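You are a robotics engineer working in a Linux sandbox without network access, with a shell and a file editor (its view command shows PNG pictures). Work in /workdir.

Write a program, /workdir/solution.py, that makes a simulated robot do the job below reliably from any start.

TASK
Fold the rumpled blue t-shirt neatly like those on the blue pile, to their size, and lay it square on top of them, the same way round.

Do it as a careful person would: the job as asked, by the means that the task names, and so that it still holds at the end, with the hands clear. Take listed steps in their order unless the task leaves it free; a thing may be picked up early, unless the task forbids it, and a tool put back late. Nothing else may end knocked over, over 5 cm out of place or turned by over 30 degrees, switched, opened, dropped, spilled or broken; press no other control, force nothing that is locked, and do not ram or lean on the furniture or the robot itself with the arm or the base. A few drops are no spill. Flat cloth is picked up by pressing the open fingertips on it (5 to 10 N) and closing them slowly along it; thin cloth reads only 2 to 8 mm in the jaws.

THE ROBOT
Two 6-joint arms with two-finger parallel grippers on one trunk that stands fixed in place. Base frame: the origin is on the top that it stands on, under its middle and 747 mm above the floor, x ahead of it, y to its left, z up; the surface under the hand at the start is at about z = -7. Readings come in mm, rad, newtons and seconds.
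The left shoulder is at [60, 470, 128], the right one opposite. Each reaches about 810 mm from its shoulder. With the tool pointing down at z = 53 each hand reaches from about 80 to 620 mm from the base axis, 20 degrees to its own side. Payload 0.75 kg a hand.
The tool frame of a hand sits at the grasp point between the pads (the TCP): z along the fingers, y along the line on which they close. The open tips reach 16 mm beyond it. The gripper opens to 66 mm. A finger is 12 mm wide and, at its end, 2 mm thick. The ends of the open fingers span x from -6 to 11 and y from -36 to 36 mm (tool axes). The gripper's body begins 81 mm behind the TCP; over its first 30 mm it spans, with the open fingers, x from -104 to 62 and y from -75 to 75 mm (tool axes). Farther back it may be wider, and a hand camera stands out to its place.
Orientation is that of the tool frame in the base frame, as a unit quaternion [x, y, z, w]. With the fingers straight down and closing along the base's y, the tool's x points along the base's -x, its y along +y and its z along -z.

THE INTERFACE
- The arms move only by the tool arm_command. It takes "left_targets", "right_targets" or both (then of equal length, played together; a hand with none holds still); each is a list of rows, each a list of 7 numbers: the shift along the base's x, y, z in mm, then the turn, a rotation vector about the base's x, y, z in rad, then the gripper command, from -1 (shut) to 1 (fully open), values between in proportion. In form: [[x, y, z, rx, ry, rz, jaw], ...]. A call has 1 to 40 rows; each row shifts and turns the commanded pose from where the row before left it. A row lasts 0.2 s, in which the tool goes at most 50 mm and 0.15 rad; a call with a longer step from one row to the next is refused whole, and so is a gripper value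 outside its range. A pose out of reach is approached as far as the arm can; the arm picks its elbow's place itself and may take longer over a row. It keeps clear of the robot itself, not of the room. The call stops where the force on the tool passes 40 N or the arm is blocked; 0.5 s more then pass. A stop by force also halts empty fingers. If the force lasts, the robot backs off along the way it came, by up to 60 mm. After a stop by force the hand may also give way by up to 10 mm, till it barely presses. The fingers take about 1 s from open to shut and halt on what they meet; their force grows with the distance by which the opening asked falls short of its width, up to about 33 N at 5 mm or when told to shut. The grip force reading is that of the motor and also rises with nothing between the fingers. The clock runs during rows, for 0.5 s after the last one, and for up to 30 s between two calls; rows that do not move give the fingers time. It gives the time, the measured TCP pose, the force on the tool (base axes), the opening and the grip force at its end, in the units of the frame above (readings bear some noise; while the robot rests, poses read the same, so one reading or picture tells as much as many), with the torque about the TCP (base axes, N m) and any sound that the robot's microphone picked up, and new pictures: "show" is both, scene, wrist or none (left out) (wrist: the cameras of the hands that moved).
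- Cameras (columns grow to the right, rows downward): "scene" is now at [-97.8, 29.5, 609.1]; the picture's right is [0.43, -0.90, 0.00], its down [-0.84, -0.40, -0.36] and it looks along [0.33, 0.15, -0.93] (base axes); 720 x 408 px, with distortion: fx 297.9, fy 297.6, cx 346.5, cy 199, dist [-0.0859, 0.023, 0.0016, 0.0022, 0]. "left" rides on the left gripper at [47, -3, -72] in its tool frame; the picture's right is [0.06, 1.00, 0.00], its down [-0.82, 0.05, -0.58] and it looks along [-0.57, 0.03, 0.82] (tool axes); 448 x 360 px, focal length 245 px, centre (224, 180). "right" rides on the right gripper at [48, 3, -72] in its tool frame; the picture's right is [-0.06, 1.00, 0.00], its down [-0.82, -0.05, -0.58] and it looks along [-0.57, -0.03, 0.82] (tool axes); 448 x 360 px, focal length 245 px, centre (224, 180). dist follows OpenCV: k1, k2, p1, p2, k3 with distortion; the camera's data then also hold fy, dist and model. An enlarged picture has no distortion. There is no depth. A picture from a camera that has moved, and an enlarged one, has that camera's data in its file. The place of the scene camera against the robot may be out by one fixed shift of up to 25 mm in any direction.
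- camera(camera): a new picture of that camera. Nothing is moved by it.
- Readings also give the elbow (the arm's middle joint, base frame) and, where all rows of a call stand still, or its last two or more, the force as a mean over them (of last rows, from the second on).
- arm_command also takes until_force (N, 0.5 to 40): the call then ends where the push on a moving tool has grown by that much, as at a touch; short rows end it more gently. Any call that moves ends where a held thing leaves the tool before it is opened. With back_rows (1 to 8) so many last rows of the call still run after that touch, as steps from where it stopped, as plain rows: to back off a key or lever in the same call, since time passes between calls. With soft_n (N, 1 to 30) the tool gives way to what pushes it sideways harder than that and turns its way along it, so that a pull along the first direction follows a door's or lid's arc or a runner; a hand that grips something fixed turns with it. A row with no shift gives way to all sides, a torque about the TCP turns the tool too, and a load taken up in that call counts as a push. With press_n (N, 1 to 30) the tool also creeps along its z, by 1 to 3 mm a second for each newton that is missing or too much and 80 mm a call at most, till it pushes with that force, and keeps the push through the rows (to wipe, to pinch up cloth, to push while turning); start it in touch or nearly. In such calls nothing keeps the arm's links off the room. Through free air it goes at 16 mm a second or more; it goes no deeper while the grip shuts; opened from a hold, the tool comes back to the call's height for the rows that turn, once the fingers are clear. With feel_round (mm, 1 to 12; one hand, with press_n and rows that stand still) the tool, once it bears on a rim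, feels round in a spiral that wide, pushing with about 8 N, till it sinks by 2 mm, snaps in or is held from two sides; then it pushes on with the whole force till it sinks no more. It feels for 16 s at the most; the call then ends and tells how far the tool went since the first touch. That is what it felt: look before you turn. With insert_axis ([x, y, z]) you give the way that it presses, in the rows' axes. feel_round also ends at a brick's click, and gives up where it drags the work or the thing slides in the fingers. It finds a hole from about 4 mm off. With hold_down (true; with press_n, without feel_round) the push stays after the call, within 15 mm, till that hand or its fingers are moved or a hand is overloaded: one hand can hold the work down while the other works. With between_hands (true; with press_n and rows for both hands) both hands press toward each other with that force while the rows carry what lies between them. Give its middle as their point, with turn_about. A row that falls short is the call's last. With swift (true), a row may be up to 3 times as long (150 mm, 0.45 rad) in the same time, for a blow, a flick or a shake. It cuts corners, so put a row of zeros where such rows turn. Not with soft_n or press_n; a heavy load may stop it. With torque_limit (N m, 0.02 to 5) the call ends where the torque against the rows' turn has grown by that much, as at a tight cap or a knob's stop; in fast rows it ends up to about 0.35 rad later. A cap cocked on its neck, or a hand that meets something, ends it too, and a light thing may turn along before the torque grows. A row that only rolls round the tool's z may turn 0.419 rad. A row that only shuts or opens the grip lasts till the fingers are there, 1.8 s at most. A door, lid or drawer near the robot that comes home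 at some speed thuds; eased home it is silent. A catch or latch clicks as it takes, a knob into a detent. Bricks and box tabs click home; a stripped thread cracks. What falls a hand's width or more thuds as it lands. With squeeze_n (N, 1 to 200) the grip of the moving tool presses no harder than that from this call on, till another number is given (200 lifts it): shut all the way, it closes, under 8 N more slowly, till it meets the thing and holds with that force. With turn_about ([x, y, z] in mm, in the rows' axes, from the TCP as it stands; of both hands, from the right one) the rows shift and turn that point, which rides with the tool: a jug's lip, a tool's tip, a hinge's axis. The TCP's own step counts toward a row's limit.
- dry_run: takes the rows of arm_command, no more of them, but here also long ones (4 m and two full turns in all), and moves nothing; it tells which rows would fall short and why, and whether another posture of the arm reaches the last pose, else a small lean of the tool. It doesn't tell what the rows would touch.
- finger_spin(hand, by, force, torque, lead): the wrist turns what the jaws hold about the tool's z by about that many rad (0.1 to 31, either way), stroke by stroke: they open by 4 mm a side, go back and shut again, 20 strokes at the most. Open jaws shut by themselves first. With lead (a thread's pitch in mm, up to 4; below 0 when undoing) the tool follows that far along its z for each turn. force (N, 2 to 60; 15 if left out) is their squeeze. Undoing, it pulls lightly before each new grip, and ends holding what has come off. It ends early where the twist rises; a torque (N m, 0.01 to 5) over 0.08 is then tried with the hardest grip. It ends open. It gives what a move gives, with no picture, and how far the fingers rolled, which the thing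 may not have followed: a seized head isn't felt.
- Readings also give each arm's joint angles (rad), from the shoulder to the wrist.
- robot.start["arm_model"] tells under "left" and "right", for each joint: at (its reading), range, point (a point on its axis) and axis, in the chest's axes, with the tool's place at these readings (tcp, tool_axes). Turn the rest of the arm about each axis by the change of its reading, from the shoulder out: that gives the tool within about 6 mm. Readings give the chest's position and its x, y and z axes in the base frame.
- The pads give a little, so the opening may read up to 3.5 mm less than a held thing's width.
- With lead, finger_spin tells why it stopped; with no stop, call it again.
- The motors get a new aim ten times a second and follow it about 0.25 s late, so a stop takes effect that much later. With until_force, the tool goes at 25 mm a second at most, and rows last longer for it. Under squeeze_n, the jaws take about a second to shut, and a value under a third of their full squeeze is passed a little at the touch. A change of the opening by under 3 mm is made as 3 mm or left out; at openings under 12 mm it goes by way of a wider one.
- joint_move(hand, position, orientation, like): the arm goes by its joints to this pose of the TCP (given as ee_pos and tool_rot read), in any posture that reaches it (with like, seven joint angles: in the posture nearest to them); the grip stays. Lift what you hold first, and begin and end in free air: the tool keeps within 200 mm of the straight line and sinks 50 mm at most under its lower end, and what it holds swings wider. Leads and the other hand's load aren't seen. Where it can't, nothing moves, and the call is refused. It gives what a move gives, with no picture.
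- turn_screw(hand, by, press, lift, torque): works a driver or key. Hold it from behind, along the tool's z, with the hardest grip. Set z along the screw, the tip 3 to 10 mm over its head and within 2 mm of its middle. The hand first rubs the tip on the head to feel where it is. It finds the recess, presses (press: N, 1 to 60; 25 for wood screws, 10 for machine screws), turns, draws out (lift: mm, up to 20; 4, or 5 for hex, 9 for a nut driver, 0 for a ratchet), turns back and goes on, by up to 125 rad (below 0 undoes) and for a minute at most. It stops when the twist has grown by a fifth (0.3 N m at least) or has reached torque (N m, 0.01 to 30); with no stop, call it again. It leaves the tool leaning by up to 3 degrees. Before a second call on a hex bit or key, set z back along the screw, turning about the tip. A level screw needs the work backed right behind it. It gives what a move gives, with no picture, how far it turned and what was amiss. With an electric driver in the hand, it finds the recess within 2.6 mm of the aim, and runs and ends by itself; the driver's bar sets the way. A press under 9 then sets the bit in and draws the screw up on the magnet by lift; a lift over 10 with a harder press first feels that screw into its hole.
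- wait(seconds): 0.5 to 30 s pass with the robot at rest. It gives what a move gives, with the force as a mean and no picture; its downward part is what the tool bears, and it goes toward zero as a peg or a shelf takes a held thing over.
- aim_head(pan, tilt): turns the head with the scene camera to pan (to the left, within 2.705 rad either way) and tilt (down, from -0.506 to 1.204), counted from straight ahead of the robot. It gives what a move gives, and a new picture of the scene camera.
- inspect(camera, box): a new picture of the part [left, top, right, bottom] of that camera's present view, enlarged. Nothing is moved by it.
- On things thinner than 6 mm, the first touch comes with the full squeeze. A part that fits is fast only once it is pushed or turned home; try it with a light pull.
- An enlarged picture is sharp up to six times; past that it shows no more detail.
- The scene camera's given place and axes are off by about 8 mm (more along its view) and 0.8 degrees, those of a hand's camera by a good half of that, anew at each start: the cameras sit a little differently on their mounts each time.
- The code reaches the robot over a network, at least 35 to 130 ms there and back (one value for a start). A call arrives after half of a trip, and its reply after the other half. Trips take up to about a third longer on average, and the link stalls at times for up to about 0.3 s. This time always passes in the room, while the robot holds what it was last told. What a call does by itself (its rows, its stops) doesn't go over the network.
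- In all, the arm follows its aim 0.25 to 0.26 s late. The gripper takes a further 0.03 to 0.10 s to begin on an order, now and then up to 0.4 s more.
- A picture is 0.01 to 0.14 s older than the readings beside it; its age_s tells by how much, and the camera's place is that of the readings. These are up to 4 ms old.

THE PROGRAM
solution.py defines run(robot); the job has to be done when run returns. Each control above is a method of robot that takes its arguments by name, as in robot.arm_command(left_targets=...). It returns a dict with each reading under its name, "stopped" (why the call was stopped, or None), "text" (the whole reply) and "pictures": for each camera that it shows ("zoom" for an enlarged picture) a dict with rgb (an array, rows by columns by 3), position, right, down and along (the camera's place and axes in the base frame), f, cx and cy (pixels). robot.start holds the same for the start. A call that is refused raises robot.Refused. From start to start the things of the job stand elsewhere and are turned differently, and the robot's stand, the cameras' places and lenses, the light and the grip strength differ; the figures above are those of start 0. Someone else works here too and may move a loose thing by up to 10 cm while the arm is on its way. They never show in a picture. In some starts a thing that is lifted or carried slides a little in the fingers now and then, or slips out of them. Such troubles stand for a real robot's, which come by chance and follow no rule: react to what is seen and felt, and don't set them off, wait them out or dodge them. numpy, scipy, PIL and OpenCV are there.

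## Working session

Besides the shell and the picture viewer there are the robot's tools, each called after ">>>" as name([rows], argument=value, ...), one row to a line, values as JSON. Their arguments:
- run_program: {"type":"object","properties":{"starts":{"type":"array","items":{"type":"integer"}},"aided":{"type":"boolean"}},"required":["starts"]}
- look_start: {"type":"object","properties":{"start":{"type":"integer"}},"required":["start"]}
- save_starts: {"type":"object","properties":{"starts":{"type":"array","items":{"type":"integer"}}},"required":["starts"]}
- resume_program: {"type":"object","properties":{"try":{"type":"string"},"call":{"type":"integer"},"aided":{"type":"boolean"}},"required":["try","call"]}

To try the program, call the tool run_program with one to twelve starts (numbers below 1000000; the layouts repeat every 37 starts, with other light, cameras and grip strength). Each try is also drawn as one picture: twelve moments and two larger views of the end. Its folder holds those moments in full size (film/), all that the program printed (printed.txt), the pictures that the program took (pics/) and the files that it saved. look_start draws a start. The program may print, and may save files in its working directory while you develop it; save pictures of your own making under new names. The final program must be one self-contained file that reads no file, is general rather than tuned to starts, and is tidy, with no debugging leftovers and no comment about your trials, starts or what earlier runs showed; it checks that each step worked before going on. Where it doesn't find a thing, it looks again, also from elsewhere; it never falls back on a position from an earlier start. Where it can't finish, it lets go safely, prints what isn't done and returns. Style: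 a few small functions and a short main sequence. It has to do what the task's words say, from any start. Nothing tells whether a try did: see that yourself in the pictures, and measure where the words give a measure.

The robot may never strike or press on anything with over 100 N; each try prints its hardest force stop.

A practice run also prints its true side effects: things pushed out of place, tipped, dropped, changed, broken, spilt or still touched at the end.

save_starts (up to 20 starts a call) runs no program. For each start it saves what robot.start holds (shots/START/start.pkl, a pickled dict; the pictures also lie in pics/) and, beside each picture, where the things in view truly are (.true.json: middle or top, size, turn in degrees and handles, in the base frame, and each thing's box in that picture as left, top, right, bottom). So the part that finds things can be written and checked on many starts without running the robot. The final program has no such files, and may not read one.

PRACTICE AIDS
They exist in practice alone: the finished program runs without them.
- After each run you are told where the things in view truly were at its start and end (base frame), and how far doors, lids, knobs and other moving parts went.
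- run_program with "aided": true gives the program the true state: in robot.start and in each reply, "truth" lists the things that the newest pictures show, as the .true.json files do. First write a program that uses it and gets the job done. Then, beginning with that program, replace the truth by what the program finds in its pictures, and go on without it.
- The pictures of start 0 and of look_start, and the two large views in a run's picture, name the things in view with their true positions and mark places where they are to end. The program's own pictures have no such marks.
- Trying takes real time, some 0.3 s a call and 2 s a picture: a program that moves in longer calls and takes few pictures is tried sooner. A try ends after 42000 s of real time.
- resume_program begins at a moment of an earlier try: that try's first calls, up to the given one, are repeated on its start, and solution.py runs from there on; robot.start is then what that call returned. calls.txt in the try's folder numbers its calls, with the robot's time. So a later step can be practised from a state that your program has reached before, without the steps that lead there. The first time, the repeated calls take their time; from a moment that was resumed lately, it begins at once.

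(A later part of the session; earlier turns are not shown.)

```bash
cd /workdir && cat src/a_vision.py src/b_rig.py
```

```text
"""Fold the rumpled t-shirt like those on the pile and lay it on top of them.

Lengths are in mm and angles in degrees. All planning is done in a work frame: the base frame,
mirrored where needed so that the pile is on the left.
"""
import cv2
import numpy as np
from scipy import ndimage
from scipy.optimize import least_squares
from scipy.spatial import cKDTree
from scipy.spatial.transform import Rotation

# The robot.
L, R = HANDS = ("left", "right")
OUT = {L: 1, R: -1}
SHOULDER = {L: np.array([60.0, 470, 128]), R: np.array([60.0, -470, 128])}
PLATE = (170, 364)  # front and inner edge of the black plates under the arms
TIP = np.array([2.5, 0, 16])  # fingertips in the tool frame
DOWN = Rotation.from_quat([0, 1, 0, 0])

# Top views are maps of the table with this cell size and extent.
CELL, ORIGIN, CELLS = 2.0, np.array([-200.0, -600.0]), (440, 600)
GRID = ORIGIN + CELL * np.stack(np.indices(CELLS), -1)


class Setback(Exception):
    """A step did not work."""


# ---------------------------------------------------------------- geometry

def unit(deg):
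    return np.array([np.cos(np.radians(deg)), np.sin(np.radians(deg))])


def angle(v):
    return float(np.degrees(np.arctan2(v[1], v[0])))


def wrap(deg, period=360):
    return (deg + period / 2) % period - period / 2


def length(v):
    return np.linalg.norm(v, axis=-1)


def turned(points, deg):
    return np.asarray(points) @ np.array([unit(deg), unit(deg + 90)])


def project(cam, points):
    """Pixels at which a camera sees the points."""
    d = np.asarray(points, float) - cam["position"]
    depth = np.maximum(d @ cam["along"], 1e-3)
    x, y = d @ cam["right"] / depth, d @ cam["down"] / depth
    k1, k2, p1, p2, k3 = cam["dist"]
    r2 = np.minimum(x * x + y * y, 4)
    k = 1 + k1 * r2 + k2 * r2 ** 2 + k3 * r2 ** 3
    x, y = x * k + 2 * p1 * x * y + p2 * (r2 + 2 * x * x), y * k + p1 * (r2 + 2 * y * y) + 2 * p2 * x * y
    return np.stack([cam["cx"] + cam["f"] * x, cam["cy"] + cam["fy"] * y], -1)


def on_plane(cam, pixels, z):
    """Points at height z that a camera sees at the pixels."""
    matrix = np.array([[cam["f"], 0, cam["cx"]], [0, cam["fy"], cam["cy"]], [0, 0, 1]])
    x, y = cv2.undistortPoints(pixels.reshape(-1, 1, 2), matrix, cam["dist"]).reshape(-1, 2).T
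    rays = cam["along"] + np.outer(x, cam["right"]) + np.outer(y, cam["down"])
    return (cam["position"] + rays * (z - cam["position"][2]) / rays[:, 2:])[:, :2]


def sample(cam, points):
    """Colours that a camera sees at a 2-d array of points; NaN outside its picture."""
    uv = project(cam, points).astype(np.float32)
    return cv2.remap(cam["rgb"].astype(np.float32), uv[..., 0], uv[..., 1], cv2.INTER_LINEAR,
                     borderValue=(np.nan,) * 3)


def at_height(points, z):
    points = np.asarray(points, float)
    return np.concatenate([points, np.full(points.shape[:-1] + (1,), z)], -1)


def remounted(cam, error):
    """The camera with a shift of its place and a turn about its own axes applied."""
    axes = Rotation.from_rotvec(error[3:]).as_matrix() @ [cam["right"], cam["down"], cam["along"]]
    return dict(cam, position=cam["position"] + error[:3], right=axes[0], down=axes[1], along=axes[2])


def mounting_error(cam):
    """Shift and turn of the scene camera that put the edges of the arms' plates in their places."""
    front = [([PLATE[0], s * y], [1, 0]) for s in (1, -1) for y in range(PLATE[1] + 8, PLATE[1] + 205, 6)]
    inner = [([x, s * PLATE[1]], [0, -s]) for s in (1, -1) for x in range(-126, PLATE[0] - 7, 6)]
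    points, normals = np.array(front + inner, float).transpose(1, 0, 2)
    error, scale = np.zeros(6), np.array([15, 15, 15, 0.01, 0.01, 0.01])
    for reach in (45, 12, 8):
        guess = remounted(cam, error)
        probes = at_height(points[:, None] + normals[:, None] * np.arange(-reach, reach, 0.5)[:, None], 0)
        warmth = sample(guess, probes) @ [1, 0, -0.5]
        rise = ndimage.gaussian_filter1d(np.nan_to_num(warmth), 2, axis=1, order=1)
        good = np.isfinite(warmth).all(1)
        good &= rise.max(1) > 0.3 * np.percentile(rise.max(1)[good], 70)
        pixels = project(guess, probes[np.arange(len(points)), rise.argmax(1)])[good]

        def misfit(e):
            off = (on_plane(remounted(cam, e), pixels, 0) - points[good]) * normals[good]
            return np.r_[off.sum(1), 1.5 * e / scale]
        error = least_squares(misfit, error, loss="soft_l1" if reach > 20 else "cauchy",
                              f_scale=1.5, x_scale=scale).x
    return error


# ---------------------------------------------------------------- pictures

def blueness(rgb):
    red, green, blue = np.moveaxis(cv2.GaussianBlur(np.nan_to_num(rgb), (0, 0), 0.7) + 6, -1, 0)
    return np.log((green + blue) / (2 * red))


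def blobs(mask, least):
    """Connected parts of a mask of at least so many mm2, holes filled, the largest first."""
    labels, count = ndimage.label(ndimage.binary_opening(ndimage.binary_fill_holes(mask)))
    sizes = np.bincount(labels.ravel())[1:] * CELL ** 2
    return [labels == i + 1 for i in np.argsort(-sizes) if sizes[i] >= least]


def outline(mask):
    """Points along the edge of a blob in a top view."""
    contour = max(cv2.findContours(mask.astype(np.uint8), cv2.RETR_EXTERNAL, cv2.CHAIN_APPROX_NONE)[0], key=len)
    return ORIGIN + CELL * contour[:, 0, ::-1]


def emblem(rgb, cloth):
    """Mask of the yellow print on the cloth."""
    red, green, blue = np.moveaxis(np.nan_to_num(rgb), -1, 0)
    return ndimage.binary_opening(cloth & (red > 1.5 * blue + 10) & (green > 1.3 * blue + 10))


def printed(rgb, cloth):
    """Mask of the whole print on the cloth, with the white lettering."""
    inner, blue, red = ndimage.binary_erosion(cloth, iterations=3), blueness(rgb), rgb[..., 0]
    return inner & (blue < 0.5 * np.median(blue[inner])) & (red > 1.5 * np.median(red[inner]))


def far_edge(rgb):
    """The table's far edge as (x at y = 0, dx/dy): the nearest line that is no longer table-coloured."""
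    logs = np.log(cv2.GaussianBlur(rgb, (0, 0), 1.5) + 8)
    cloth = ndimage.binary_dilation(ndimage.binary_fill_holes(blueness(rgb) > 0.3), iterations=8)
    known = np.isfinite(logs[..., 0]) & ~cloth
    known &= (np.abs(GRID[..., 1]) < 420) & (GRID[..., 0] > 190)
    change = logs - np.median(logs[known & (GRID[..., 0] < 250)], axis=0)
    other = (change[..., 0] < -0.55) | (np.abs(change[..., 0] - change[..., 2]) > 0.3) | (change[..., 1] < -0.55)
    x, y = GRID[known].T
    found = []
    for slope in np.arange(-0.2, 0.2, 0.01):
        rows = ((x - slope * y) / 4).astype(int)
        share = np.bincount(rows, other[known]) / (np.bincount(rows) + 20)
        first = np.argmax(share > 0.2) if share.max() > 0.2 else len(share) - 3
        found.append((first + share[first + 1] - share[first - 2], 4.0 * first, slope))
    return max(found)[1:]


def corners(mask, radius=45):
    """Tips of a blob as (point, outward direction), the sharpest first."""
    edge, inside = outline(mask), GRID[mask]
    near = cKDTree(inside).query_ball_point(edge, radius)
    found = []
    for i in np.argsort([len(n) for n in near]):
        if len(near[i]) * CELL ** 2 < 0.42 * np.pi * radius ** 2 and all(length(edge[i] - p) > radius for p, _ in found):
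            found.append((edge[i], angle(edge[i] - inside[near[i]].mean(0))))
    return found


# ---------------------------------------------------------------- the robot

# Balls (x, y, z from the fingertips in tool axes; radius) that enclose the body of a gripper.
BODY = np.array([[-87, 0, -126, 35], [0, 45, -116, 32], [0, -45, -116, 32], [45, 0, -96, 22],
                 [0, 28, -62, 19], [0, -28, -62, 19], [0, 0, -166, 40], [0, 0, -216, 40]], float)
POLE = np.array([-0.27, 0, 0.96])  # the head's pole leans back from the origin


def off_column(points, top):
    return length(np.maximum(points - top, [-np.inf, -np.inf, 0]))


def off_pole(points):
    """Distance from the head's pole and from the turret at its foot."""
    return np.minimum(length(points - (points @ POLE)[..., None] * POLE) - 48, off_column(points, [0, 0, 60]) - 58)


def arm_faults(hand, tip, heading, turns, longest):
    """By how much an arm would pass each of its limits, for several orientations of its hand."""
    across, along = turns.apply([0, 1, 0]), turns.apply([0, 0, 1])
    wrist = tip - SHOULDER[hand] + BODY[-1, 2] * along
    reach, out, bearing = length(wrist), length(wrist[:, :2]), angle(tip - SHOULDER[hand])
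    slope = np.arctan2(out, wrist[:, 2]) + np.arccos(np.clip(reach / 600 - 6 / reach, -1, 1))
    forearm = np.c_[wrist[:, :2] * (np.sin(slope) / out)[:, None], np.cos(slope)]
    bend, hinge = np.arccos(np.clip((forearm * along).sum(1), -1, 1)), np.cross(forearm, along)
    twist = np.degrees(np.arctan2((np.cross(hinge, across) * along).sum(1), (hinge * across).sum(1)))
    twist = wrap(bearing - heading) + wrap(twist - bearing + heading)
    clearance = off_pole((SHOULDER[hand] + wrist)[:, None] - forearm[:, None] * np.c_[0:180:30]).min(1)
    return [reach - longest, 100 - wrist[:, :2] @ unit(bearing), 200 * (bend - 2.1), 400 * (0.3 - bend),
            400 * (along[:, 2] - forearm[:, 2] + 0.1), np.abs(twist) - 170, 38 - clearance]


class Rig:
    """The robot and what it knows of the room, in the work frame."""

    def __init__(self, robot):
        self.robot, self.now = robot, dict(robot.start)
        self.mirror = np.ones(3)
        self.opening, self.pitch = {L: 40, R: 40}, {L: 0, R: 0}
        self.error = np.zeros(6)
        self.blue = 0.33
        self.table, self.edge, self.pile = -4.0, (1000.0, 0.0), None
        self.scene = None

    def name(self, hand):
        return hand if self.mirror[1] > 0 else HANDS[hand == L]

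    def read(self, hand, what):
        return np.array(self.now[f"{self.name(hand)}_{what}"], float)

    def rot(self, hand):
        return Rotation.from_quat(self.read(hand, "tool_rot") * np.r_[self.mirror * self.mirror[1], 1])

    def tip(self, hand):
        return self.read(hand, "ee_pos") * self.mirror + self.rot(hand).apply(TIP)

    def heading(self, hand):
        return wrap(angle(self.rot(hand).apply([0, 1, 0])) - 90)

    def span(self):
        return length(self.tip(L) - self.tip(R))

    def holds(self, hand):
        return 0.15 < self.read(hand, "finger_gap") < 25

    def room(self, point):
        """Distance of a point from the table's far edge."""
        point = np.asarray(point)
        return self.edge[0] + self.edge[1] * point[..., 1] - point[..., 0]

    # -- looking

    def camera(self, picture):
        cam = {k: np.asarray(picture[k], float) for k in ("position", "right", "down", "along", "f", "cx", "cy")}
        dist = picture.get("dist")
        cam.update(rgb=picture["rgb"], fy=picture.get("fy", cam["f"]),
                   dist=np.zeros(5) if dist is None else np.array(dist, float))
        cam = remounted(cam, self.error)
        return dict(cam, **{k: cam[k] * self.mirror for k in ("position", "right", "down", "along")})

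    def aim(self, tilt):
        self.now.update(self.robot.aim_head(pan=0.0, tilt=tilt))
        self.scene = self.now["pictures"]["scene"]
        return self.camera(self.scene)

    def look(self, points, tilt=1.15):
        """An enlarged picture of the scene camera that takes in the points."""
        if abs(self.now["head pan, tilt"][1] - tilt) > 0.03:
            self.aim(tilt)
        pixels = project(self.camera(self.scene), points).reshape(-1, 2)
        size = self.scene["rgb"].shape[1::-1]
        box = [*np.maximum(pixels.min(0), 0), *np.minimum(pixels.max(0), size)]
        return self.camera(self.robot.inspect(camera="scene", box=[int(v) for v in box])["pictures"]["zoom"])

    # -- planning

    def options(self, hand, tip, heading, roll=0, strict=False):
        """Orientations of a hand, their costs and the places of the gripper's balls, the best first.

        The hand closes across its heading, pitches along it and rolls about it (fingers to its left).
        """
        pitches, rolls = (a.ravel() for a in np.meshgrid(np.r_[-72:91:3], roll if strict else np.r_[-70:71:5]))
        turns = Rotation.from_euler("ZXY", np.c_[np.full(len(rolls), heading), rolls, -pitches], degrees=True) * DOWN
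        tip = np.asarray(tip, float)
        balls = tip + np.einsum("nij,kj->nki", turns.as_matrix(), BODY[:, :3])
        gaps = [balls[..., 2] - 5, off_pole(balls), off_column(balls, SHOULDER[hand]) - 100]
        if self.edge[0] > 540:
            gaps.append(self.room(balls) - 10)
        if self.pile is not None:
            gaps.append(np.hypot(self.pile.distance(balls[..., :2]), np.maximum(balls[..., 2] - self.pile.top, 0)) - 8)
        faults = [(BODY[:, 3] - gap).max(1) for gap in gaps] + arm_faults(hand, tip, heading, turns, 585 - 0.07 * tip[2])
        fault = np.max(faults, axis=0).clip(max(26 - off_pole(tip), 0))
        costs = ((pitches - self.pitch[hand]) ** 2 + 3 * (rolls - roll) ** 2) / 40 + 30 * fault
        best = np.argsort(costs)[:150]
        return turns[best], costs[best], balls[best]

    def poses(self, stage):
        """The poses for a stage, which gives a place and a heading for each hand, with the hands apart."""
        turns, costs, balls = zip(*[self.options(h, *goal) for h, goal in stage.items()])
        best = [0] * len(stage)
        if len(stage) == 2 and length(balls[0][0, 0] - balls[1][0, 0]) < 400:
            gaps = length(balls[0][:, None, :, None] - balls[1][None, :, None]) - BODY[:, 3] - BODY[:, 3:]
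            total = costs[0][:, None] + costs[1] + 30 * np.maximum(20 - gaps.min((2, 3)), 0)
            best = np.unravel_index(total.argmin(), total.shape)
        return {h: (np.asarray(stage[h][0], float), t[int(i)]) for h, t, i in zip(stage, turns, best)}

    def stance(self, hand, point, headings):
        """The heading nearest to one of the given ones in which a hand can pinch at a point."""
        bearing = angle(point - SHOULDER[hand][:2])
        found = []
        for off in range(-90, 90, 10):
            for heading in np.add(headings, off):
                twist = abs(wrap(heading - bearing))
                cost = self.options(hand, [*point, self.table], heading, 0, True)[1][0]
                found.append((0.4 * cost + abs(off) + 0.1 * twist + 5 * max(twist - 140, 0), wrap(heading)))
        cost, heading = min(found)
        if cost > 250:
            raise Setback("a place to be pinched is out of reach")
        return heading

    # -- moving

    def play(self, rows, **options):
        jaws = {h: float(np.clip(self.opening[h] / 33 - 1, -1, 1)) for h in rows}
        flip = np.r_[self.mirror, self.mirror * self.mirror[1]]
        targets = {f"{self.name(h)}_targets": [[*map(float, flip * r), jaws[h]] for r in rows[h]] for h in rows}
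        self.now.update(self.robot.arm_command(**targets, **options))

    def follow(self, poses, step=45):
        """Take the fingertips along straight lines through the poses, leaving out one that is beyond reach."""
        state = {h: (self.tip(h), self.rot(h)) for h in poses[0]}
        held = [h for h in state if self.opening[h] == 0 and self.holds(h)]
        rows = {h: [] for h in state}
        for pose in poses:
            legs = {h: (p - state[h][0], (r * state[h][1].inv()).as_rotvec()) for h, (p, r) in pose.items()}
            count = int(max(max(length(v) / step, length(w) / 0.14) for v, w in legs.values())) + 1
            for h, (shift, turn) in legs.items():
                for _ in range(count):
                    p, r = state[h]
                    state[h] = p + shift / count, Rotation.from_rotvec(turn / count) * r
                    rows[h].append([*(shift / count + r.apply(TIP) - state[h][1].apply(TIP)), *(turn / count)])
        for i in range(0, len(rows[h]), 40):
            self.play({h: r[i:i + 40] for h, r in rows.items()})
            if not all(self.holds(h) for h in held):
                raise Setback("the shirt slipped out of the fingers")
            if self.now["stopped"]:
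                break
        off = [max(length(self.tip(h) - pose[h][0]) for h in pose) for pose in poses]
        if off[-1] > 50:
            if self.now["stopped"] or len(poses) == 1:
                raise Setback("an arm did not get to its place")
            self.follow(poses[min(np.argmin(off) + 1, len(poses) - 1):], step)

    def move(self, *stages, **options):
        """Go through the stages, planning the hands' poses along the longer legs as well."""
        last, way = {h: (self.tip(h), self.heading(h)) for h in stages[0]}, []
        for stage in stages:
            legs = {h: (goal[0] - last[h][0], wrap(goal[1] - last[h][1])) for h, goal in stage.items()}
            for part in np.linspace(0, 1, int(max(length(v) for v, _ in legs.values()) / 170) + 2)[1:-1]:
                way.append({h: (last[h][0] + part * v, last[h][1] + part * w) for h, (v, w) in legs.items()})
            way.append(stage)
            last = {h: (np.array(goal[0]), goal[1]) for h, goal in stage.items()}
        self.follow([self.poses(stage) for stage in way], **options)

    def shift(self, shifts, **options):
        self.follow([{h: (self.tip(h) + v, self.rot(h)) for h, v in shifts.items()}], **options)

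    def grip(self, hands, opening, rows=1, **options):
        self.opening.update(dict.fromkeys(hands, opening))
        self.play({h: np.zeros((rows, 6)) for h in hands}, **options)

    def press(self, places, opening, force, level):
        """Set the fingertips down at a point and a heading for each hand; gives the height they reach."""
        def above(z):
            return {h: ([*point, level + z], heading, 0, True) for h, (point, heading) in places.items()}
        self.opening.update(dict.fromkeys(places, opening))
        if any(length(self.tip(h) - goal[0]) > 45 for h, goal in above(8).items()):
            self.move(above(110), above(45))
        self.move(above(8), step=20)
        for _ in range(9):
            before = np.array([self.tip(h)[2] for h in places])
            self.grip(places, opening, 5, press_n=force)
            heights = np.array([self.tip(h)[2] for h in places])
            if max(before - heights) < force:
                return heights.min()
        raise Setback("the fingers found no surface")

    def pinch(self, places, sweep=None, level=None):
        """Pinch up the cloth, trying again more widely with a hand that comes up empty.

        With a direction to sweep in, one finger pins the cloth while the other gathers all its layers.
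        """
        empty = places
        for opening in (40 if sweep is None else 46, 54, 66):
            height = self.press(empty, opening, 8, self.table if level is None else level)
            if sweep is not None:
                self.opening.update(dict.fromkeys(empty, 0))
                self.play({h: [np.r_[opening / 8 * unit(sweep + wrap(heading + 90 - sweep, 180)), 0, 0, 0, 0]] * 4
                           for h, (_, heading) in empty.items()})
            elif level is None:
                self.table = (self.table + np.clip(height - 1, -15, 8)) / 2
            self.grip(empty, 0)
            empty = {h: place for h, place in places.items() if not self.holds(h)}
            if not empty:
                return self.shift(dict.fromkeys(places, [0, 0, 35]))
        raise Setback("the fingers did not catch the cloth")

    def release(self, hands, brush=None):
        """Let go and back off along the fingers, after brushing the pinched cloth over in a direction."""
        self.grip(hands, 26)
        if brush is not None:
            self.move({h: (self.tip(h) + [*(38 * unit(brush)), 3], self.heading(h)) for h in hands}, step=15)
        self.move({h: (self.tip(h) + [0, 0, 50] - self.rot(h).apply([0, 0, 45]), self.heading(h)) for h in hands}, step=30)
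        self.pitch = {L: 0, R: 0}

    def park(self, hands=HANDS):
        """Move up and out of the camera's way."""
        self.move({h: (np.maximum(self.tip(h), [-np.inf, -np.inf, 150]), self.heading(h)) for h in hands},
                  {h: ([300, 480 * OUT[h], 240], -45 * OUT[h]) for h in hands})
```

```bash
cd /workdir && cat src/c_survey.py src/c_z_pattern.py src/d_unfold.py
```

```text
# ---------------------------------------------------------------- finding things

class Pile:
    """The pile of folded shirts: middle, size, height and the direction of the collars."""

    def __init__(self, rig, top):
        cam = rig.look(at_height([[-120, 0], [-120, 460], [rig.edge[0], 0], [rig.edge[0], 460]], top / 2))
        self.top = top
        views = [sample(cam, at_height(GRID, z)) for z in (rig.table + 5, top)]
        self.shadow, upper = [max(blobs(blueness(v) > rig.blue, 15000) or [GRID[..., 0] > np.inf],
                                  key=lambda m: emblem(v, m).sum()) for v in views]
        spot = emblem(views[1], upper)
        if spot.sum() * CELL ** 2 < 500:
            raise Setback("the pile is not in sight")
        middle, size, turn = cv2.minAreaRect(outline(self.shadow & upper).astype(np.float32))
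        turn += 90 * (size[0] < size[1])
        self.middle, self.width, self.length = np.array(middle), min(size) + 12, max(size) + 16
        self.emblem = GRID[spot].mean(0)
        self.collar = wrap(turn + 180 * ((self.emblem - middle) @ unit(turn) > 0))
        self.side = cv2.boxPoints((middle, (self.length, self.width), turn))[:, 1].min()

    def distance(self, points):
        local = (points - self.middle) @ np.array([unit(self.collar), unit(self.collar + 90)]).T
        return length(np.maximum(np.abs(local) - [self.length / 2, self.width / 2], 0))

    def covered(self, rig):
        """Whether something lies on the pile."""
        offset = self.offset(rig, 0)
        return offset is None or length(offset) > 6

    def offset(self, rig, thick=24):
        """How far the print of a shirt on the pile lies from that of the pile: toward the collar, and across."""
        z = self.top + thick
        view = sample(rig.look(at_height(self.middle + 190 * unit(np.r_[0:360:45]).T, z)), at_height(GRID, z))
        cloth = ndimage.binary_fill_holes(blueness(view) > rig.blue)
        spot = emblem(view, cloth & (self.distance(GRID) < 50))
        if spot.sum() * CELL ** 2 < 500:
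            return None
        return turned(GRID[spot].mean(0) - self.emblem, -self.collar)


def shirt_view(rig, thick=4):
    """Top view of the work area and the mask of the loose shirt in it."""
    far = min(rig.edge[0] + 20, 520)
    cam = rig.look(at_height([[-90, -440], [-90, 260], [far, -440], [far, 260]], 0))
    view = sample(cam, at_height(GRID, rig.table + 4))
    cloth = np.minimum(blueness(view), blueness(sample(cam, at_height(GRID, rig.table + thick)))) > rig.blue
    cloth &= ~ndimage.binary_dilation(rig.pile.shadow, iterations=3)
    found = blobs(cloth, 4000)
    if not found:
        raise Setback("the shirt is not in sight")
    return view, found[0]


def survey(rig):
    """Calibrate the camera, choose the work frame, and find the table and the pile."""
    rig.park()
    rig.error = mounting_error(rig.aim(1.15))
    view = sample(rig.camera(rig.scene), at_height(GRID, rig.table))
    rig.blue = 0.55 * np.median(blueness(view)[blueness(view) > rig.blue])
    spots = [emblem(view, m) for m in blobs(blueness(view) > rig.blue, 15000)]
    if not np.any(spots):
        raise Setback("the pile is not in sight")
    rig.mirror[1] = np.sign(GRID[max(spots, key=np.sum)][:, 1].mean())
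    rig.edge = far_edge(sample(rig.camera(rig.scene), at_height(GRID, rig.table)))
    pile = Pile(rig, rig.table + 60)
    top = rig.press({L: (pile.middle, angle(pile.middle - SHOULDER[L][:2]))}, 20, 3, pile.top + 6)
    rig.park([L])
    rig.pile = Pile(rig, top)


# A flat shirt: u across from its middle, v up from its hem. Its sides are folded in along u = +-FOLD.
HEM, CUFF, SLEEVE, FOLD, NECK = np.array([[152, 0], [205, 246], [253, 327], [95, 411], [54, 432]], float)
HALF = np.array([HEM, [162, 259], CUFF, SLEEVE, [150, 384], FOLD, NECK, [25, 424]])
WAIST, SEAM = np.array([[103, 20], [105, 382]], float)  # where the fold line is pinched
PATTERN = np.r_[HALF, HALF[::-1] * [-1, 1]]
RIM = np.concatenate([np.linspace(a, b, int(length(b - a) / 5), endpoint=False)
                      for a, b in zip(PATTERN, np.roll(PATTERN, -1, 0))])


class Shirt:
    """The flat pattern, matched to the part of the shirt that lies on the table in front of the hands."""

    def __init__(self, view, mask, flat):
        self.flat, self.face_up = flat, printed(view, mask).sum() * CELL ** 2 > 100
        self.area = (mask & flat).sum() * CELL ** 2
        self.depth = CELL * (ndimage.distance_transform_edt(mask) - ndimage.distance_transform_edt(~mask))
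        votes = cv2.resize(np.float32(flat * (2.0 * mask - 1)), None, fx=0.25, fy=0.25, interpolation=cv2.INTER_AREA)
        cell, middle, found = 4 * CELL, np.array([0, 220]), []
        for turn in range(-180, 180, 3):
            shape = turned(PATTERN - middle, turn)[:, ::-1] / cell + 40
            stencil = cv2.fillPoly(np.zeros((81, 81), np.float32), [np.int32(shape * 8)], 1, shift=3)
            score = cv2.filter2D(votes, -1, stencil, borderType=cv2.BORDER_CONSTANT)
            best = ORIGIN + cell * (np.array(np.unravel_index(score.argmax(), score.shape)) + 0.4)
            found.append((score.max() / votes.clip(0).sum(), *(best - turned(middle, turn)), turn))
        self.match, *pose = max(found)
        self.pose, self.misfit = self.refine(np.array(pose), np.ones(len(RIM)))

    def refine(self, start, weights):
        """The pose that best lays the weighted rim on the outline, and how far off it still is."""
        def read(field, pose):
            cells = (pose[:2] + turned(RIM, pose[2]) - ORIGIN) / CELL
            return ndimage.map_coordinates(field, cells.T, order=1, output=float)
        weights = weights * read(self.flat, start)
        pose = least_squares(lambda p: np.r_[weights * read(self.depth, p), 0.1 * (p - start)], start,
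                             loss="soft_l1", f_scale=3).x
        return pose, np.abs(read(self.depth, pose)) @ weights / max(weights.sum(), 1e-6)

    def find(self, point):
        """Where a point of the pattern lies, how the cloth is turned there, and the misfit around it."""
        pose, misfit = self.refine(self.pose, np.exp(-(length(RIM - point) / 130) ** 2))
        return pose[:2] + turned(point, pose[2]), pose[2], misfit

    def spot(self, place):
        """The point of the pattern that lies at a place."""
        return turned(place - self.pose[:2], -self.pose[2])


# ---------------------------------------------------------------- opening the shirt out

# Pairs of points for the left and the right hand. Laying the shirt out by the second pair bares the first.
HOLDS = [(WAIST, SEAM), (HEM, SEAM)]

# Ways in which the shirt hangs: the x at which each hand begins to lay it down, and how deep it hangs there.
# Held across its middle it hangs doubled, and held by a side it lands with that side folded in.
DOUBLED, CORNERED, CREASED = ((70, 50), (255, 255)), ((40, -40), (275, 305)), ((70, -40), (235, 305))


def nip(rig, hand, tip, outward, bite=24):
    """The place for a pinch that takes so much of an edge or corner, with one finger outside it.

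    The left hand has only one way round, from which it turns along with the shirt and twists no corner.
    """
    point = tip - (bite - 20) * unit(outward)
    return point, rig.stance(hand, point, [outward + 90] if hand == L else [outward + 90, outward - 90])


def take_tip(rig, hand, toward=None):
    """Pinch the shirt's sharpest tip, or the one that lies farthest in a direction."""
    _, mask = shirt_view(rig)
    tips = corners(mask, 45 if toward is None else 25)
    if toward is not None:
        tips.sort(key=lambda c: -c[0] @ unit(toward))
    for tip, outward in tips:
        try:
            place = nip(rig, hand, tip, outward)
        except Setback:
            continue
        if rig.room(tip) > 20:
            return rig.pinch({hand: place})
    raise Setback("no tip of the shirt is within reach")


def trail(rig, hand):
    """Let the shirt hang from one hand, lay its lowest point down and take that with the other hand.

    Gives the length of cloth between the hands.
    """
    other, here, side = HANDS[hand == L], rig.tip(hand), OUT[hand]
    x, y = np.clip(rig.edge[0] - 160, 170, 240), -60 if hand == L else min(rig.pile.side - 60, 60)

    def stage(gone, z):
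        return {hand: ([x, y + side * gone, z], -72 * side)}
    rig.release([other])
    rig.park([other])
    rig.move({hand: ([(here[0] + x) / 2, here[1], max(here[2], 250)], rig.heading(hand))}, stage(80, 450), stage(0, 520))
    rig.grip([hand], 0, 4)
    rest = [stage(270, 230), {R: ([240, y - 480, 25], 90)}] if hand == R else [stage(175, 340)]
    rig.move(stage(0, 470), stage(140, 350), *rest, step=32)
    take_tip(rig, other, -90 * side)
    return rig.span() + 20 if hand == R else length(HEM - SLEEVE * [-1, 1]) - 40


def lay_out(rig, span, hang):
    """Hang the shirt from both hands and lay it out away from the robot, along the table's far edge."""
    firsts, depths = hang
    away = -angle([1, rig.edge[1]])
    y = turned(rig.pile.middle, -away)[1] - rig.pile.width / 2
    y = min(y + 45, 180) if hang == DOUBLED else min(y - 75, 60)
    last = min(rig.edge[0] - 16, 430 if hang == DOUBLED else 382 + 0.45 * y)
    wound = 115 * (hang == CORNERED)  # the left hand turns along with the corner that it holds

    def stage(xs, z, lean=0):
        left, right = turned(np.c_[xs, [y, y - span]], away)
        out = right - SHOULDER[R][:2]
        push = out * max(115 / length(out) - 1, 0)
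        high = max(rig.table + z, rig.pile.top + 50 - 4 * rig.pile.distance(left + push))
        return {L: ([*(left + push), high], away - 90 + wound, 0 if wound else -lean),
                R: ([*(right + push), rig.table + z], away + 90, lean)}

    def ahead(z, first, depth):
        wiped = np.clip(last - 1.1 * (depth - 23), first + 35, first + 75)
        return np.interp(z, [max(depth - 15 - (last - wiped) / 1.1, 8), depth - 15, depth + 15], [last, wiped, first])

    def laying(z):
        return stage([ahead(z, *side) for side in zip(firsts, depths)], z, 30 * max(1 - z / 280, 0))
    rig.move({h: (np.maximum(rig.tip(h), [130, -np.inf, 170]), rig.heading(h)) for h in HANDS},
             stage([200, 200], min(depths[1] + 60, 420)), laying(min(depths[1] + 50, 420)), step=38)
    rig.move(laying(depths[1] + 20), step=8)
    rig.move(*map(laying, np.linspace(depths[1] - 15, 8, 8)), step=32)


def laid_shirt(rig):
    """The shirt as it lies in front of the hands that have laid it out."""
    view, mask = shirt_view(rig)
    ahead = (GRID - rig.tip(R)[:2]) @ unit(-angle([1, rig.edge[1]]))
    return Shirt(view, mask, (ahead < -50) & ~rig.pile.shadow & np.isfinite(view[..., 0]))


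def grip_at(rig, shirt, hand, point):
    """The place for a pinch at a point of the pattern, which has to lie flat and bare."""
    place, turn, misfit = shirt.find(point)
    if misfit > 9 or place[0] > rig.tip(hand)[0] - 90:
        raise Setback("the shirt does not lie open")
    return place, rig.stance(hand, place, [turn + 90 * OUT[hand]])


def next_hold(rig, shirt):
    """The best pair of points to hold next, and the pinches that it takes; None if there is none."""
    if shirt.match < 0.85 or shirt.area < 45000 or abs(wrap(shirt.pose[2])) < 100:
        return None
    for pair in [np.multiply(pair, [side, 1]) for pair in HOLDS for side in (1, -1)]:
        kept = pair[0, 1] == HEM[1]
        if kept and length(shirt.spot(rig.tip(L)[:2]) - pair[0]) > 80:
            continue
        try:
            return pair, {h: grip_at(rig, shirt, h, p) for h, p in zip(HANDS, pair) if h == R or not kept}
        except Setback:
            continue
    return None


def pick_up(rig):
    """Get hold of the shirt with one hand, wherever it is; gives that hand."""
    for hand in (R, L):
        if rig.opening[hand] == 0 and rig.holds(hand):
            return hand
    if min(rig.tip(h)[1] * OUT[h] for h in HANDS) < 450:
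        rig.release(HANDS)
        rig.park()
    try:
        take_tip(rig, R)
    except Setback:
        if not rig.pile.covered(rig):
            raise
        place = rig.pile.middle - [0, 40]
        rig.pinch({R: (place, angle(place - SHOULDER[R][:2]))}, level=rig.pile.top + 30)
    return R


def open_out(rig):
    """From any state, try to lay the shirt out face down with its far side folded in."""
    span, hang, face_down = trail(rig, pick_up(rig)), DOUBLED, False
    for _ in range(STEPS):
        lay_out(rig, span, hang)
        shirt = laid_shirt(rig)
        if face_down and shirt.match > 0.9:
            rig.release(HANDS)
            return rig.park()
        hold = next_hold(rig, shirt)
        if hold is None:
            rig.release([L])
            take_tip(rig, L, 140)
            span, hang, face_down = trail(rig, L), DOUBLED, False
        else:
            (left, right), places = hold
            rig.release(places)
            rig.pinch(places)
            span, hang = (length(left - right) + 6, CREASED) if L in places else (length(left - right) - 15, CORNERED)
            face_down = hang == CREASED and shirt.face_up
    raise Setback("the shirt does not lie open")
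```

```bash
cd /workdir && cat src/e_fold.py dev/j4.py dev/wrap.py dev/mk.py dev/fake.py dev/sum.sh dev/sub.py
```

```text
# ---------------------------------------------------------------- folding and stacking

class Folded:
    """The partly folded shirt, in a frame that is turned with it: its outline and its bounds."""

    def __init__(self, rig, thick, turn=None):
        _, mask = shirt_view(rig, thick)
        points, edge = GRID[mask], outline(mask)
        if turn is None:
            turns = np.r_[-30:30:0.5]
            ahead = edge @ unit(turns)
            turn = turns[np.exp(-((ahead - np.percentile(ahead, 92, axis=0)) / 5) ** 2).sum(0).argmax()]
        self.turn, self.points, self.edge = turn, turned(points, -turn), turned(edge, -turn)
        (self.near, self.right), (self.far, self.left) = np.percentile(self.points, [1, 99], axis=0) + [[-2], [2]]
        self.right = self.edge[:, 1].min()

    def place(self, x, y):
        return turned([x, y], self.turn)

    def sides(self, y):
        """Where the near and the far side lie around a y."""
        return np.percentile(self.points[np.abs(self.points[:, 1] - y) < 35, 0], [1, 99]) + [-2, 2]

    def corners(self, end, far_hand, depth):
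        """Points near the two corners of the left (1) or the right (-1) end, so far in from that end."""
        near, far = self.sides(self.left - 30 if end > 0 else self.right + 55)
        xs = [far - 18 if h == far_hand else near + 18 for h in HANDS]
        return np.array([[x, end * (max(end * self.edge[np.abs(self.edge[:, 0] - x) < 5, 1]) - depth)] for x in xs])

    def grips(self, rig, points):
        """Places for pinching along the shirt at a point for each hand."""
        return {h: (p, rig.stance(h, p, [self.turn])) for h, p in zip(HANDS, turned(points, self.turn))}


def carried(grips, shifts, heights, lean=0, toward=0):
    """The stage with the hands shifted from their grips, and their fingers leaning toward a direction."""
    shifts, heights = np.broadcast_to(shifts, (2, 2)), np.broadcast_to(heights, 2)
    return {h: ([*(grips[h][0] + v), z], grips[h][1], lean * unit(toward - grips[h][1])[1])
            for h, v, z in zip(HANDS, shifts, heights)}


def eased(hand, point, heading):
    """The nearest heading that a wrist can take at a point; a stretched arm allows less twist."""
    arm = point - SHOULDER[hand][:2]
    free = np.clip(765 - length(arm), 0, 158)
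    return np.clip(heading, angle(arm) - free, angle(arm) + free)


def fold_side(rig):
    """Pull the near sleeve flat and fold the near side in to the width of the pile."""
    shirt = Folded(rig, 8)
    tips = np.array([shirt.edge[np.argmax(shirt.edge @ [-1, 1])] - [0, 16],
                     shirt.edge[np.argmax(shirt.edge @ [-1, -0.4])]])
    grips = {h: nip(rig, h, shirt.place(*tip), shirt.turn + 180) for h, tip in zip(HANDS, tips)}
    rig.pinch(grips)
    flat = [shirt.far - FOLD[0] - SLEEVE[0] + 10, shirt.right + NECK[1] - SLEEVE[1] - 5]
    pull = np.clip(flat - tips[1], [-50, -35], 0)
    grips[R] = grips[R][0] + shirt.place(*pull), grips[R][1] - 0.4 * pull[1]
    widths = rig.pile.width - np.array([8, 4])
    ways = 2 * ([shirt.sides(y)[1] - x for x, y in tips] - widths - [0, pull[0]]) - [25, 30]

    def stage(part):
        return carried(grips, np.outer(part * ways, unit(shirt.turn)),
                       rig.table + 14 + (15 + 0.3 * ways) * np.sin(np.pi * part), 30 * part, shirt.turn + 180)
    rig.move(stage(0), step=15)
    ways += 2 * np.clip(Folded(rig, 8, shirt.turn).far - shirt.far, -30, 0)
    rig.move(*map(stage, np.linspace(0.2, 1, 5)), step=25)
    now = Folded(rig, 8)
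    ways += np.clip(2 * ([np.ptp(now.sides(y)) for y in (now.left - 30, now.right + 100)] - widths), 0, 60)
    rig.move(stage(1), step=15)
    rig.release(HANDS)
    rig.park()


def fold_half(rig):
    """Draw the strip within reach of both hands, fold its hem up and take it together with the shoulders.

    Gives the angle through which it then has to swing to lie like the pile.
    """
    pile = rig.pile = Pile(rig, rig.pile.top)
    strip = Folded(rig, 10)
    swing = wrap(pile.collar - strip.turn - 90)
    far, near = HANDS if swing > 0 else HANDS[::-1]
    hem, shoulders = strip.corners(1, far, 3), strip.corners(-1, far, 12)
    upper = np.mean(hem - shoulders, axis=0)[1] / 2
    draw = max(min(pile.side - 30, 110) - strip.place(strip.near, strip.left - upper)[1], 0)
    rig.pitch[near] = 25
    grips = strip.grips(rig, hem)
    rig.pinch(grips)
    rig.move(carried(grips, strip.place(0, -50), rig.table + 120),
             carried(grips, strip.place(0, draw - 135), rig.table + 190), step=25)
    now = Folded(rig, 10, strip.turn)
    drift = [now.sides(now.right + 60)[0] - strip.sides(strip.right + 60)[0], now.right - strip.right - draw]
    grips = strip.grips(rig, shoulders + [0, draw] + np.clip(drift, -35, 35))
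    rig.move(*[carried(grips, strip.place(0, back), rig.table + z)
               for back, z in ((upper, 165), (0.4 * upper, 110), (15, 42))], step=25)
    rig.move({h: ([*point, rig.table + 20], heading, 0, True) for h, (point, heading) in grips.items()}, step=10)
    rig.grip(HANDS, 34)
    rig.pinch(grips, strip.turn + 90)
    return swing


def stack(rig, swing):
    """Lift the folded shirt by its hem and shoulders, and lay it over onto the pile, fold first."""
    pile = rig.pile
    grips = {h: (rig.tip(h)[:2], rig.heading(h)) for h in HANDS}
    middle = (grips[L][0] + grips[R][0]) / 2
    clear = middle + 80 * unit(pile.collar - swing)

    def stage(place, z, part=1):
        points = {h: place + turned(grips[h][0] - middle, part * swing) for h in HANDS}
        arm = points[R] - SHOULDER[R][:2]
        beyond = arm * max(1 - (765 - 0.8 * max(z - 175, 0)) / length(arm), 0)
        return {h: ([*(p - beyond), pile.top + z], eased(h, p, grips[h][1] + part * swing)) for h, p in points.items()}

    def over(back, z):
        return stage(pile.middle + (pile.length / 2 - 52 - back) * unit(pile.collar), z)
    rig.move(stage(clear, 80, 0), stage(clear, 200, 0), stage([230, 100], 230, 0.6), over(190, 215), step=30)
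    rig.move(over(190, 190), step=12)
    rig.move(over(190, 160), step=15)
    rig.move(over(130, 145), over(82, 112), over(43, 68), step=20)
    rig.move(over(15, 32), step=15)
    rig.move(over(0, 16), step=8)
    pile.offset(rig)
    rig.release(HANDS, pile.collar)
    rig.park()
STEPS=8
def job(rig):
    for k in range(3):
        try:
            if rig.pile is None: survey(rig)
            open_out(rig)
            log('== fold_side'); fold_side(rig)
            log('== fold_half'); p=fold_half(rig)
            log('== stack'); stack(rig,p)
            return rig.pile.offset(rig)
        except Setback as e:
            log('SETBACK',e)
            if rig.now['time']>170: return


# ================================================================ DEV ONLY
import time as _time, sys as _sys, traceback as _tb, pickle as _pk
_T0=_time.time(); _N=[0]
def log(*a): print(*a,file=open('log.txt','a'))
def _where():
    f=_sys._getframe(2); n=[]
    while f and f.f_code.co_name not in('run','job'):
        if f.f_code.co_name[0] not in '_<': n.append(f.f_code.co_name)
        f=f.f_back
    return '.'.join([x for x in n[::-1] if x!='follow'][-3:])
def _state(s,hands=()):
    r=s.now; t=[t for t in r.get('truth') or [] if 'own_corners' in t]
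    I=lambda v:str(np.round(v).astype(int).tolist()).replace(' ','')
    return ' '.join([f"#{_N[0]} t{r['time']} r{_time.time()-_T0:.0f} {(r['stopped'] or '')[:80]}"]+[f"|{h[0]} {I(s.tip(h))} h{s.heading(h):.0f} t{np.degrees(np.arccos(np.clip(-s.rot(h).apply([0,0,1])[2],-1,1))):.0f} F{I(s.read(h,'force')*s.mirror)} g{s.read(h,'finger_gap')}" for h in hands]+[' T'+I(np.array(t[0]['own_corners']+[t[0]['neck']])*s.mirror) if t else ''])
class _Count:
    def __init__(s,r): s._r=r
    def __getattr__(s,k):
        v=getattr(s._r,k)
        if k in('start','Refused'): return v
        def f(**kw): _N[0]+=1; return v(**kw)
        return f
_play=Rig.play
def _p(s,rows,**o):
    t0=s.now['time']; _play(s,rows,**o); log(_where(),_state(s,rows))
    n=len(list(rows.values())[0])
    if s.now['time']-t0<.2*n+.2: log('SHORT',_N[0],n,__import__('re').findall(r'row \d+: ([^;]*; short by [\d.]*)',s.now['text'])[:1])
    t=[t for t in s.now.get('truth') or [] if 'yaw' in t and 'folded' in t['name'] and 'own_corners' not in t]
    if t:
        t=max(t,key=lambda t:t['centre'][2]); p=np.r_[t['centre'],t['yaw']]
        if p[2]>38 and abs(p-_top.setdefault(0,p)).max()>2: log('PILE MOVED',_N[0],_where(),p-_top[0]); _top[0]=p
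_top={}
Rig.play=_p
def _save(name,im): cv2.imwrite(f'v{_N[0]:03d}_{name}.png',np.ascontiguousarray(np.nan_to_num(im).clip(0,255).astype(np.uint8)[:,:,::-1]))
_last={}
def _px(p): return (int(CELLS[1]-1-round((p[1]-ORIGIN[1])/CELL)),int(CELLS[0]-1-round((p[0]-ORIGIN[0])/CELL)))
def _flush(): cv2.imwrite(_last['name'],_last['im'][70:410,110:570,::-1])
_sv=shirt_view
def shirt_view(rig,*a,**k):
    view,mask=_sv(rig,*a,**k); im=np.ascontiguousarray(np.nan_to_num(view).astype(np.uint8)[::-1,::-1])
    np.savez_compressed(f'm{_N[0]:03d}.npz',mask=mask,view=np.nan_to_num(view).astype(np.uint8))
    for x in range(-100,600,100):
        for y in range(-500,400,100): cv2.drawMarker(im,_px((x,y)),(255,255,0) if x*y else (255,255,255),0,3)
    _last.update(im=im,name=f'v{_N[0]:03d}_top.png'); _flush(); return view,mask
def mark(pts,col=(255,0,255)):
    for p in np.reshape(pts,(-1,2)): cv2.circle(_last['im'],_px(p),1,col,-1)
    _flush()
_press=Rig.press
def _pr(s,places,opening,*a,**k):
    if _last:
        for h,(p,hd) in places.items():
            d=unit(hd+90)*opening/2; cv2.line(_last['im'],_px(p-d),_px(p+d),(255,0,0) if h==R else (0,255,0),1)
        _flush()
    return _press(s,places,opening,*a,**k)
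Rig.press=_pr
_init=Shirt.__init__
def _i(s,*a,**k):
    _init(s,*a,**k); log('shirt',round(s.match,2),s.pose.round(),round(s.misfit,1),'up' if s.face_up else 'down',s.area)
    for p in s.pose[:2]+turned(RIM[::2],s.pose[2]): cv2.circle(_last['im'],_px(p),0,(255,0,255),-1)
    _flush()
Shirt.__init__=_i
_nh=next_hold
def next_hold(rig,shirt):
    r=_nh(rig,shirt); log('HOLD spots',[shirt.spot(rig.tip(h)[:2]).round().tolist() for h in HANDS],'->',r and (r[0].tolist(),list(r[1]))); return r
_fi=Folded.__init__
def _f(s,*a,**k):
    _fi(s,*a,**k); log('FOLDED turn',s.turn,'near,far,right,left',np.round([s.near,s.far,s.right,s.left]),'size',round(s.far-s.near),round(s.left-s.right))
Folded.__init__=_f
_of=Pile.offset
def _o(s,*a):
    r=_of(s,*a); log('OFFSET',None if r is None else r.round()); return r
Pile.offset=_o
_survey=survey
def survey(rig):
    _survey(rig); p=rig.pile
    log('survey',rig.mirror[1],np.round(rig.edge,2),'pile',p.middle.round(),round(p.collar,1),round(p.width),round(p.length),round(p.top,1),'table',round(rig.table,1))
    _pk.dump({k:(dict(v.__dict__,shadow=np.packbits(v.shadow)) if k=='pile' else v) for k,v in rig.__dict__.items() if k not in('robot','now','scene','opening')},open('state.pkl','wb'))
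def resumed(robot,state,n):
    import zlib,base64
    rig=Rig(robot); st=_pk.loads(zlib.decompress(base64.b64decode(state))); _N[0]=n
    p=Pile.__new__(Pile); p.__dict__=st['pile']; p.shadow=np.unpackbits(p.shadow)[:CELLS[0]*CELLS[1]].reshape(CELLS)>0; st['pile']=p; rig.__dict__.update(st)
    open('state.pkl','wb').write(zlib.decompress(base64.b64decode(state)))
    rig.aim(1.15); rig.opening={h:0 if rig.read(h,'finger_gap')<18 else float(rig.read(h,'finger_gap')) for h in HANDS}
    return rig
STATE=None
def run(robot):
    robot=_Count(robot)
    try:
        rig=resumed(robot,*STATE) if STATE else Rig(robot)
        job(rig)
    except Exception as e:
        log('FAILED',_tb.format_exc()[-700:] if not isinstance(e,Setback) else e)
# usage: mk.py dev/jN.py [run call]  -> solution.py = src/[a-y]_*.py + dev/wrap.py + job (+ saved survey state for resuming)
import sys,glob,zlib,base64
s=''.join(open(f).read() for f in sorted(glob.glob('src/[a-y]_*.py')))+open('dev/wrap.py').read()+open(sys.argv[1]).read()
if len(sys.argv)>2: s+='\nSTATE=(%r,%d)\n'%(base64.b64encode(zlib.compress(open(f'runs/{sys.argv[2]}/state.pkl','rb').read())),int(sys.argv[3]))
compile(s,'s','exec'); open('solution.py','w').write(s)
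# kinematic smoke test of the motion code: python3 dev/fake.py [pilex piley collar E]
exec(open('dev/off.py').read())
import pickle
a=[float(v) for v in sys.argv[1:5] if v!='-q'] or [176,163,186,420]
POSES=[]
class Fake:
    def __init__(s):
        s.start={'time':0,'stopped':None}
        for h in HANDS: s.start.update({h+'_ee_pos':np.array([300,480*OUT[h],240.]),h+'_tool_rot':[0,1,0,0],h+'_finger_gap':40})
        s.n=dict(s.start)
    def arm_command(s,**k):
        out=[]
        for h in HANDS:
            rows=k.get(h+'_targets') or []
            for r in rows:
                assert length(r[:3])<=50 and length(r[3:6])<=.15,r
                s.n[h+'_ee_pos']=s.n[h+'_ee_pos']+r[:3]; s.n[h+'_tool_rot']=(Rotation.from_rotvec(r[3:6])*Rotation.from_quat(s.n[h+'_tool_rot'])).as_quat(); s.n[h+'_finger_gap']=max(33*(r[6]+1),5)
            n=len(rows) or 0
        return dict(s.n)
rig=Rig(Fake()); rig.edge=(a[3],0.0)
P=Pile.__new__(Pile); P.__dict__=dict(top=58,middle=np.array(a[:2]),width=189,length=229,collar=wrap(a[2]),side=a[1]-100,shadow=GRID[...,0]>1e9); rig.pile=P
Pile.offset=lambda *k:None
Pile=lambda *k:P
_poses=Rig.poses
def poses(s,stage):
    r=_poses(s,stage); POSES.append(r); t=[]
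    for h,(p,q) in r.items():
        z=q.apply([0,0,1]); o=s.options(h,*stage[h]); i=np.argmin((o[0]*q.inv()).magnitude())
        e=(q*DOWN.inv()).as_euler('ZXY',degrees=True)
        t.append(f"{h[0]} {p.round().astype(int).tolist()} h{e[0]:.0f} r{e[1]:.0f} p{-e[2]:.0f} c{o[1][i]:.0f}")
    if '-q' not in sys.argv: print('  ',' | '.join(t))
    return r
Rig.poses=poses
def poly(pts):
    m=np.zeros(CELLS,np.uint8); cv2.fillPoly(m,[np.int32([px(p) for p in pts])],1); return m>0
M=[]
def shirt_view(rig,*k): return None,(M.pop(0) if len(M)>1 else M[0])
X=min(a[3]-18,372); Y=min(a[1]-95-55,70)+20
def rect(x0,x1,y0,y1): return poly([[x0,y0],[x1,y0],[x1,y1],[x0,y1]])
M[:]=[poly([[X-95+min(u,95),Y-v] for u,v in RIM]),rect(X-190,X,Y-418,Y)]
print('fold_side'); fold_side(rig)
F=min(P.side-30,110); BITE=30
M[:]=[rect(X-190,X,Y-418,Y),rect(X-190,X,F-229,Y),rect(X-197,X-7,F-229,F-15)]
print('fold_half'); p=fold_half(rig)
print('stack'); stack(rig,p)
print('lay'); rig.opening={L:0,R:0}
for sp,hg in ((370,CORNERED),): lay_out(rig,sp,hg)
take_tip=lambda *a:0; print('trail'); trail(rig,L)
for d in runs/$1_*; do echo; echo "--- ${d:5} $(grep -o '#[0-9]* t[0-9.]* r[0-9]*' $d/log.txt | tail -1)"; grep -v '^[a-z_.]* #[0-9]* t[0-9.]* r[0-9]*  |' $d/log.txt | grep -v '^==\|^survey [-1]' | cut -c1-${2:-150} | sed 's/\.0\([],]\|$\)/\1/g; s/np.float64//g; s/, /,/g; s/  */ /g; s/near,far,right,left.*size//; s/HOLD spots//; s/.right./R/; s/.left./L/; s/FOLDED turn/F/; s/\. / /g; s/\.\]/]/g; s/^shirt \([0-9.]*\) \[.* \([-0-9]*\)\]/\1 a\2/; s/\[\[-*103,20\],\[-*105,382\]\]/TURN/; s/\[\[-*152,0\],\[-*105,382\]\]/F1/; s/\[\[-*152,0\],\[-*253,327\]\]/D/; s/\[\[-*253,327\],\[-*253,327\]\]/S/' | tr '\n' ';'; done; echo
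def sub(p,*pairs):
    s=open(p).read()
    for a,b in zip(pairs[::2],pairs[1::2]):
        assert a in s,(p,a); s=s.replace(a,b)
    open(p,'w').write(s)
def func(p,name,new):
    """replace a top-level def/class or a method"""
    import re
    s=open(p).read(); m=re.search(r'^( *)(def|class) '+name+r'\b',s,re.M); ind=len(m.group(1))
    e=re.search(r'\n\n+(?= {0,%d}\S)'%ind,s[m.end():]); end=m.end()+e.start() if e else len(s.rstrip('\n'))
    open(p,'w').write(s[:m.start()]+new.strip('\n')+s[end:])
```

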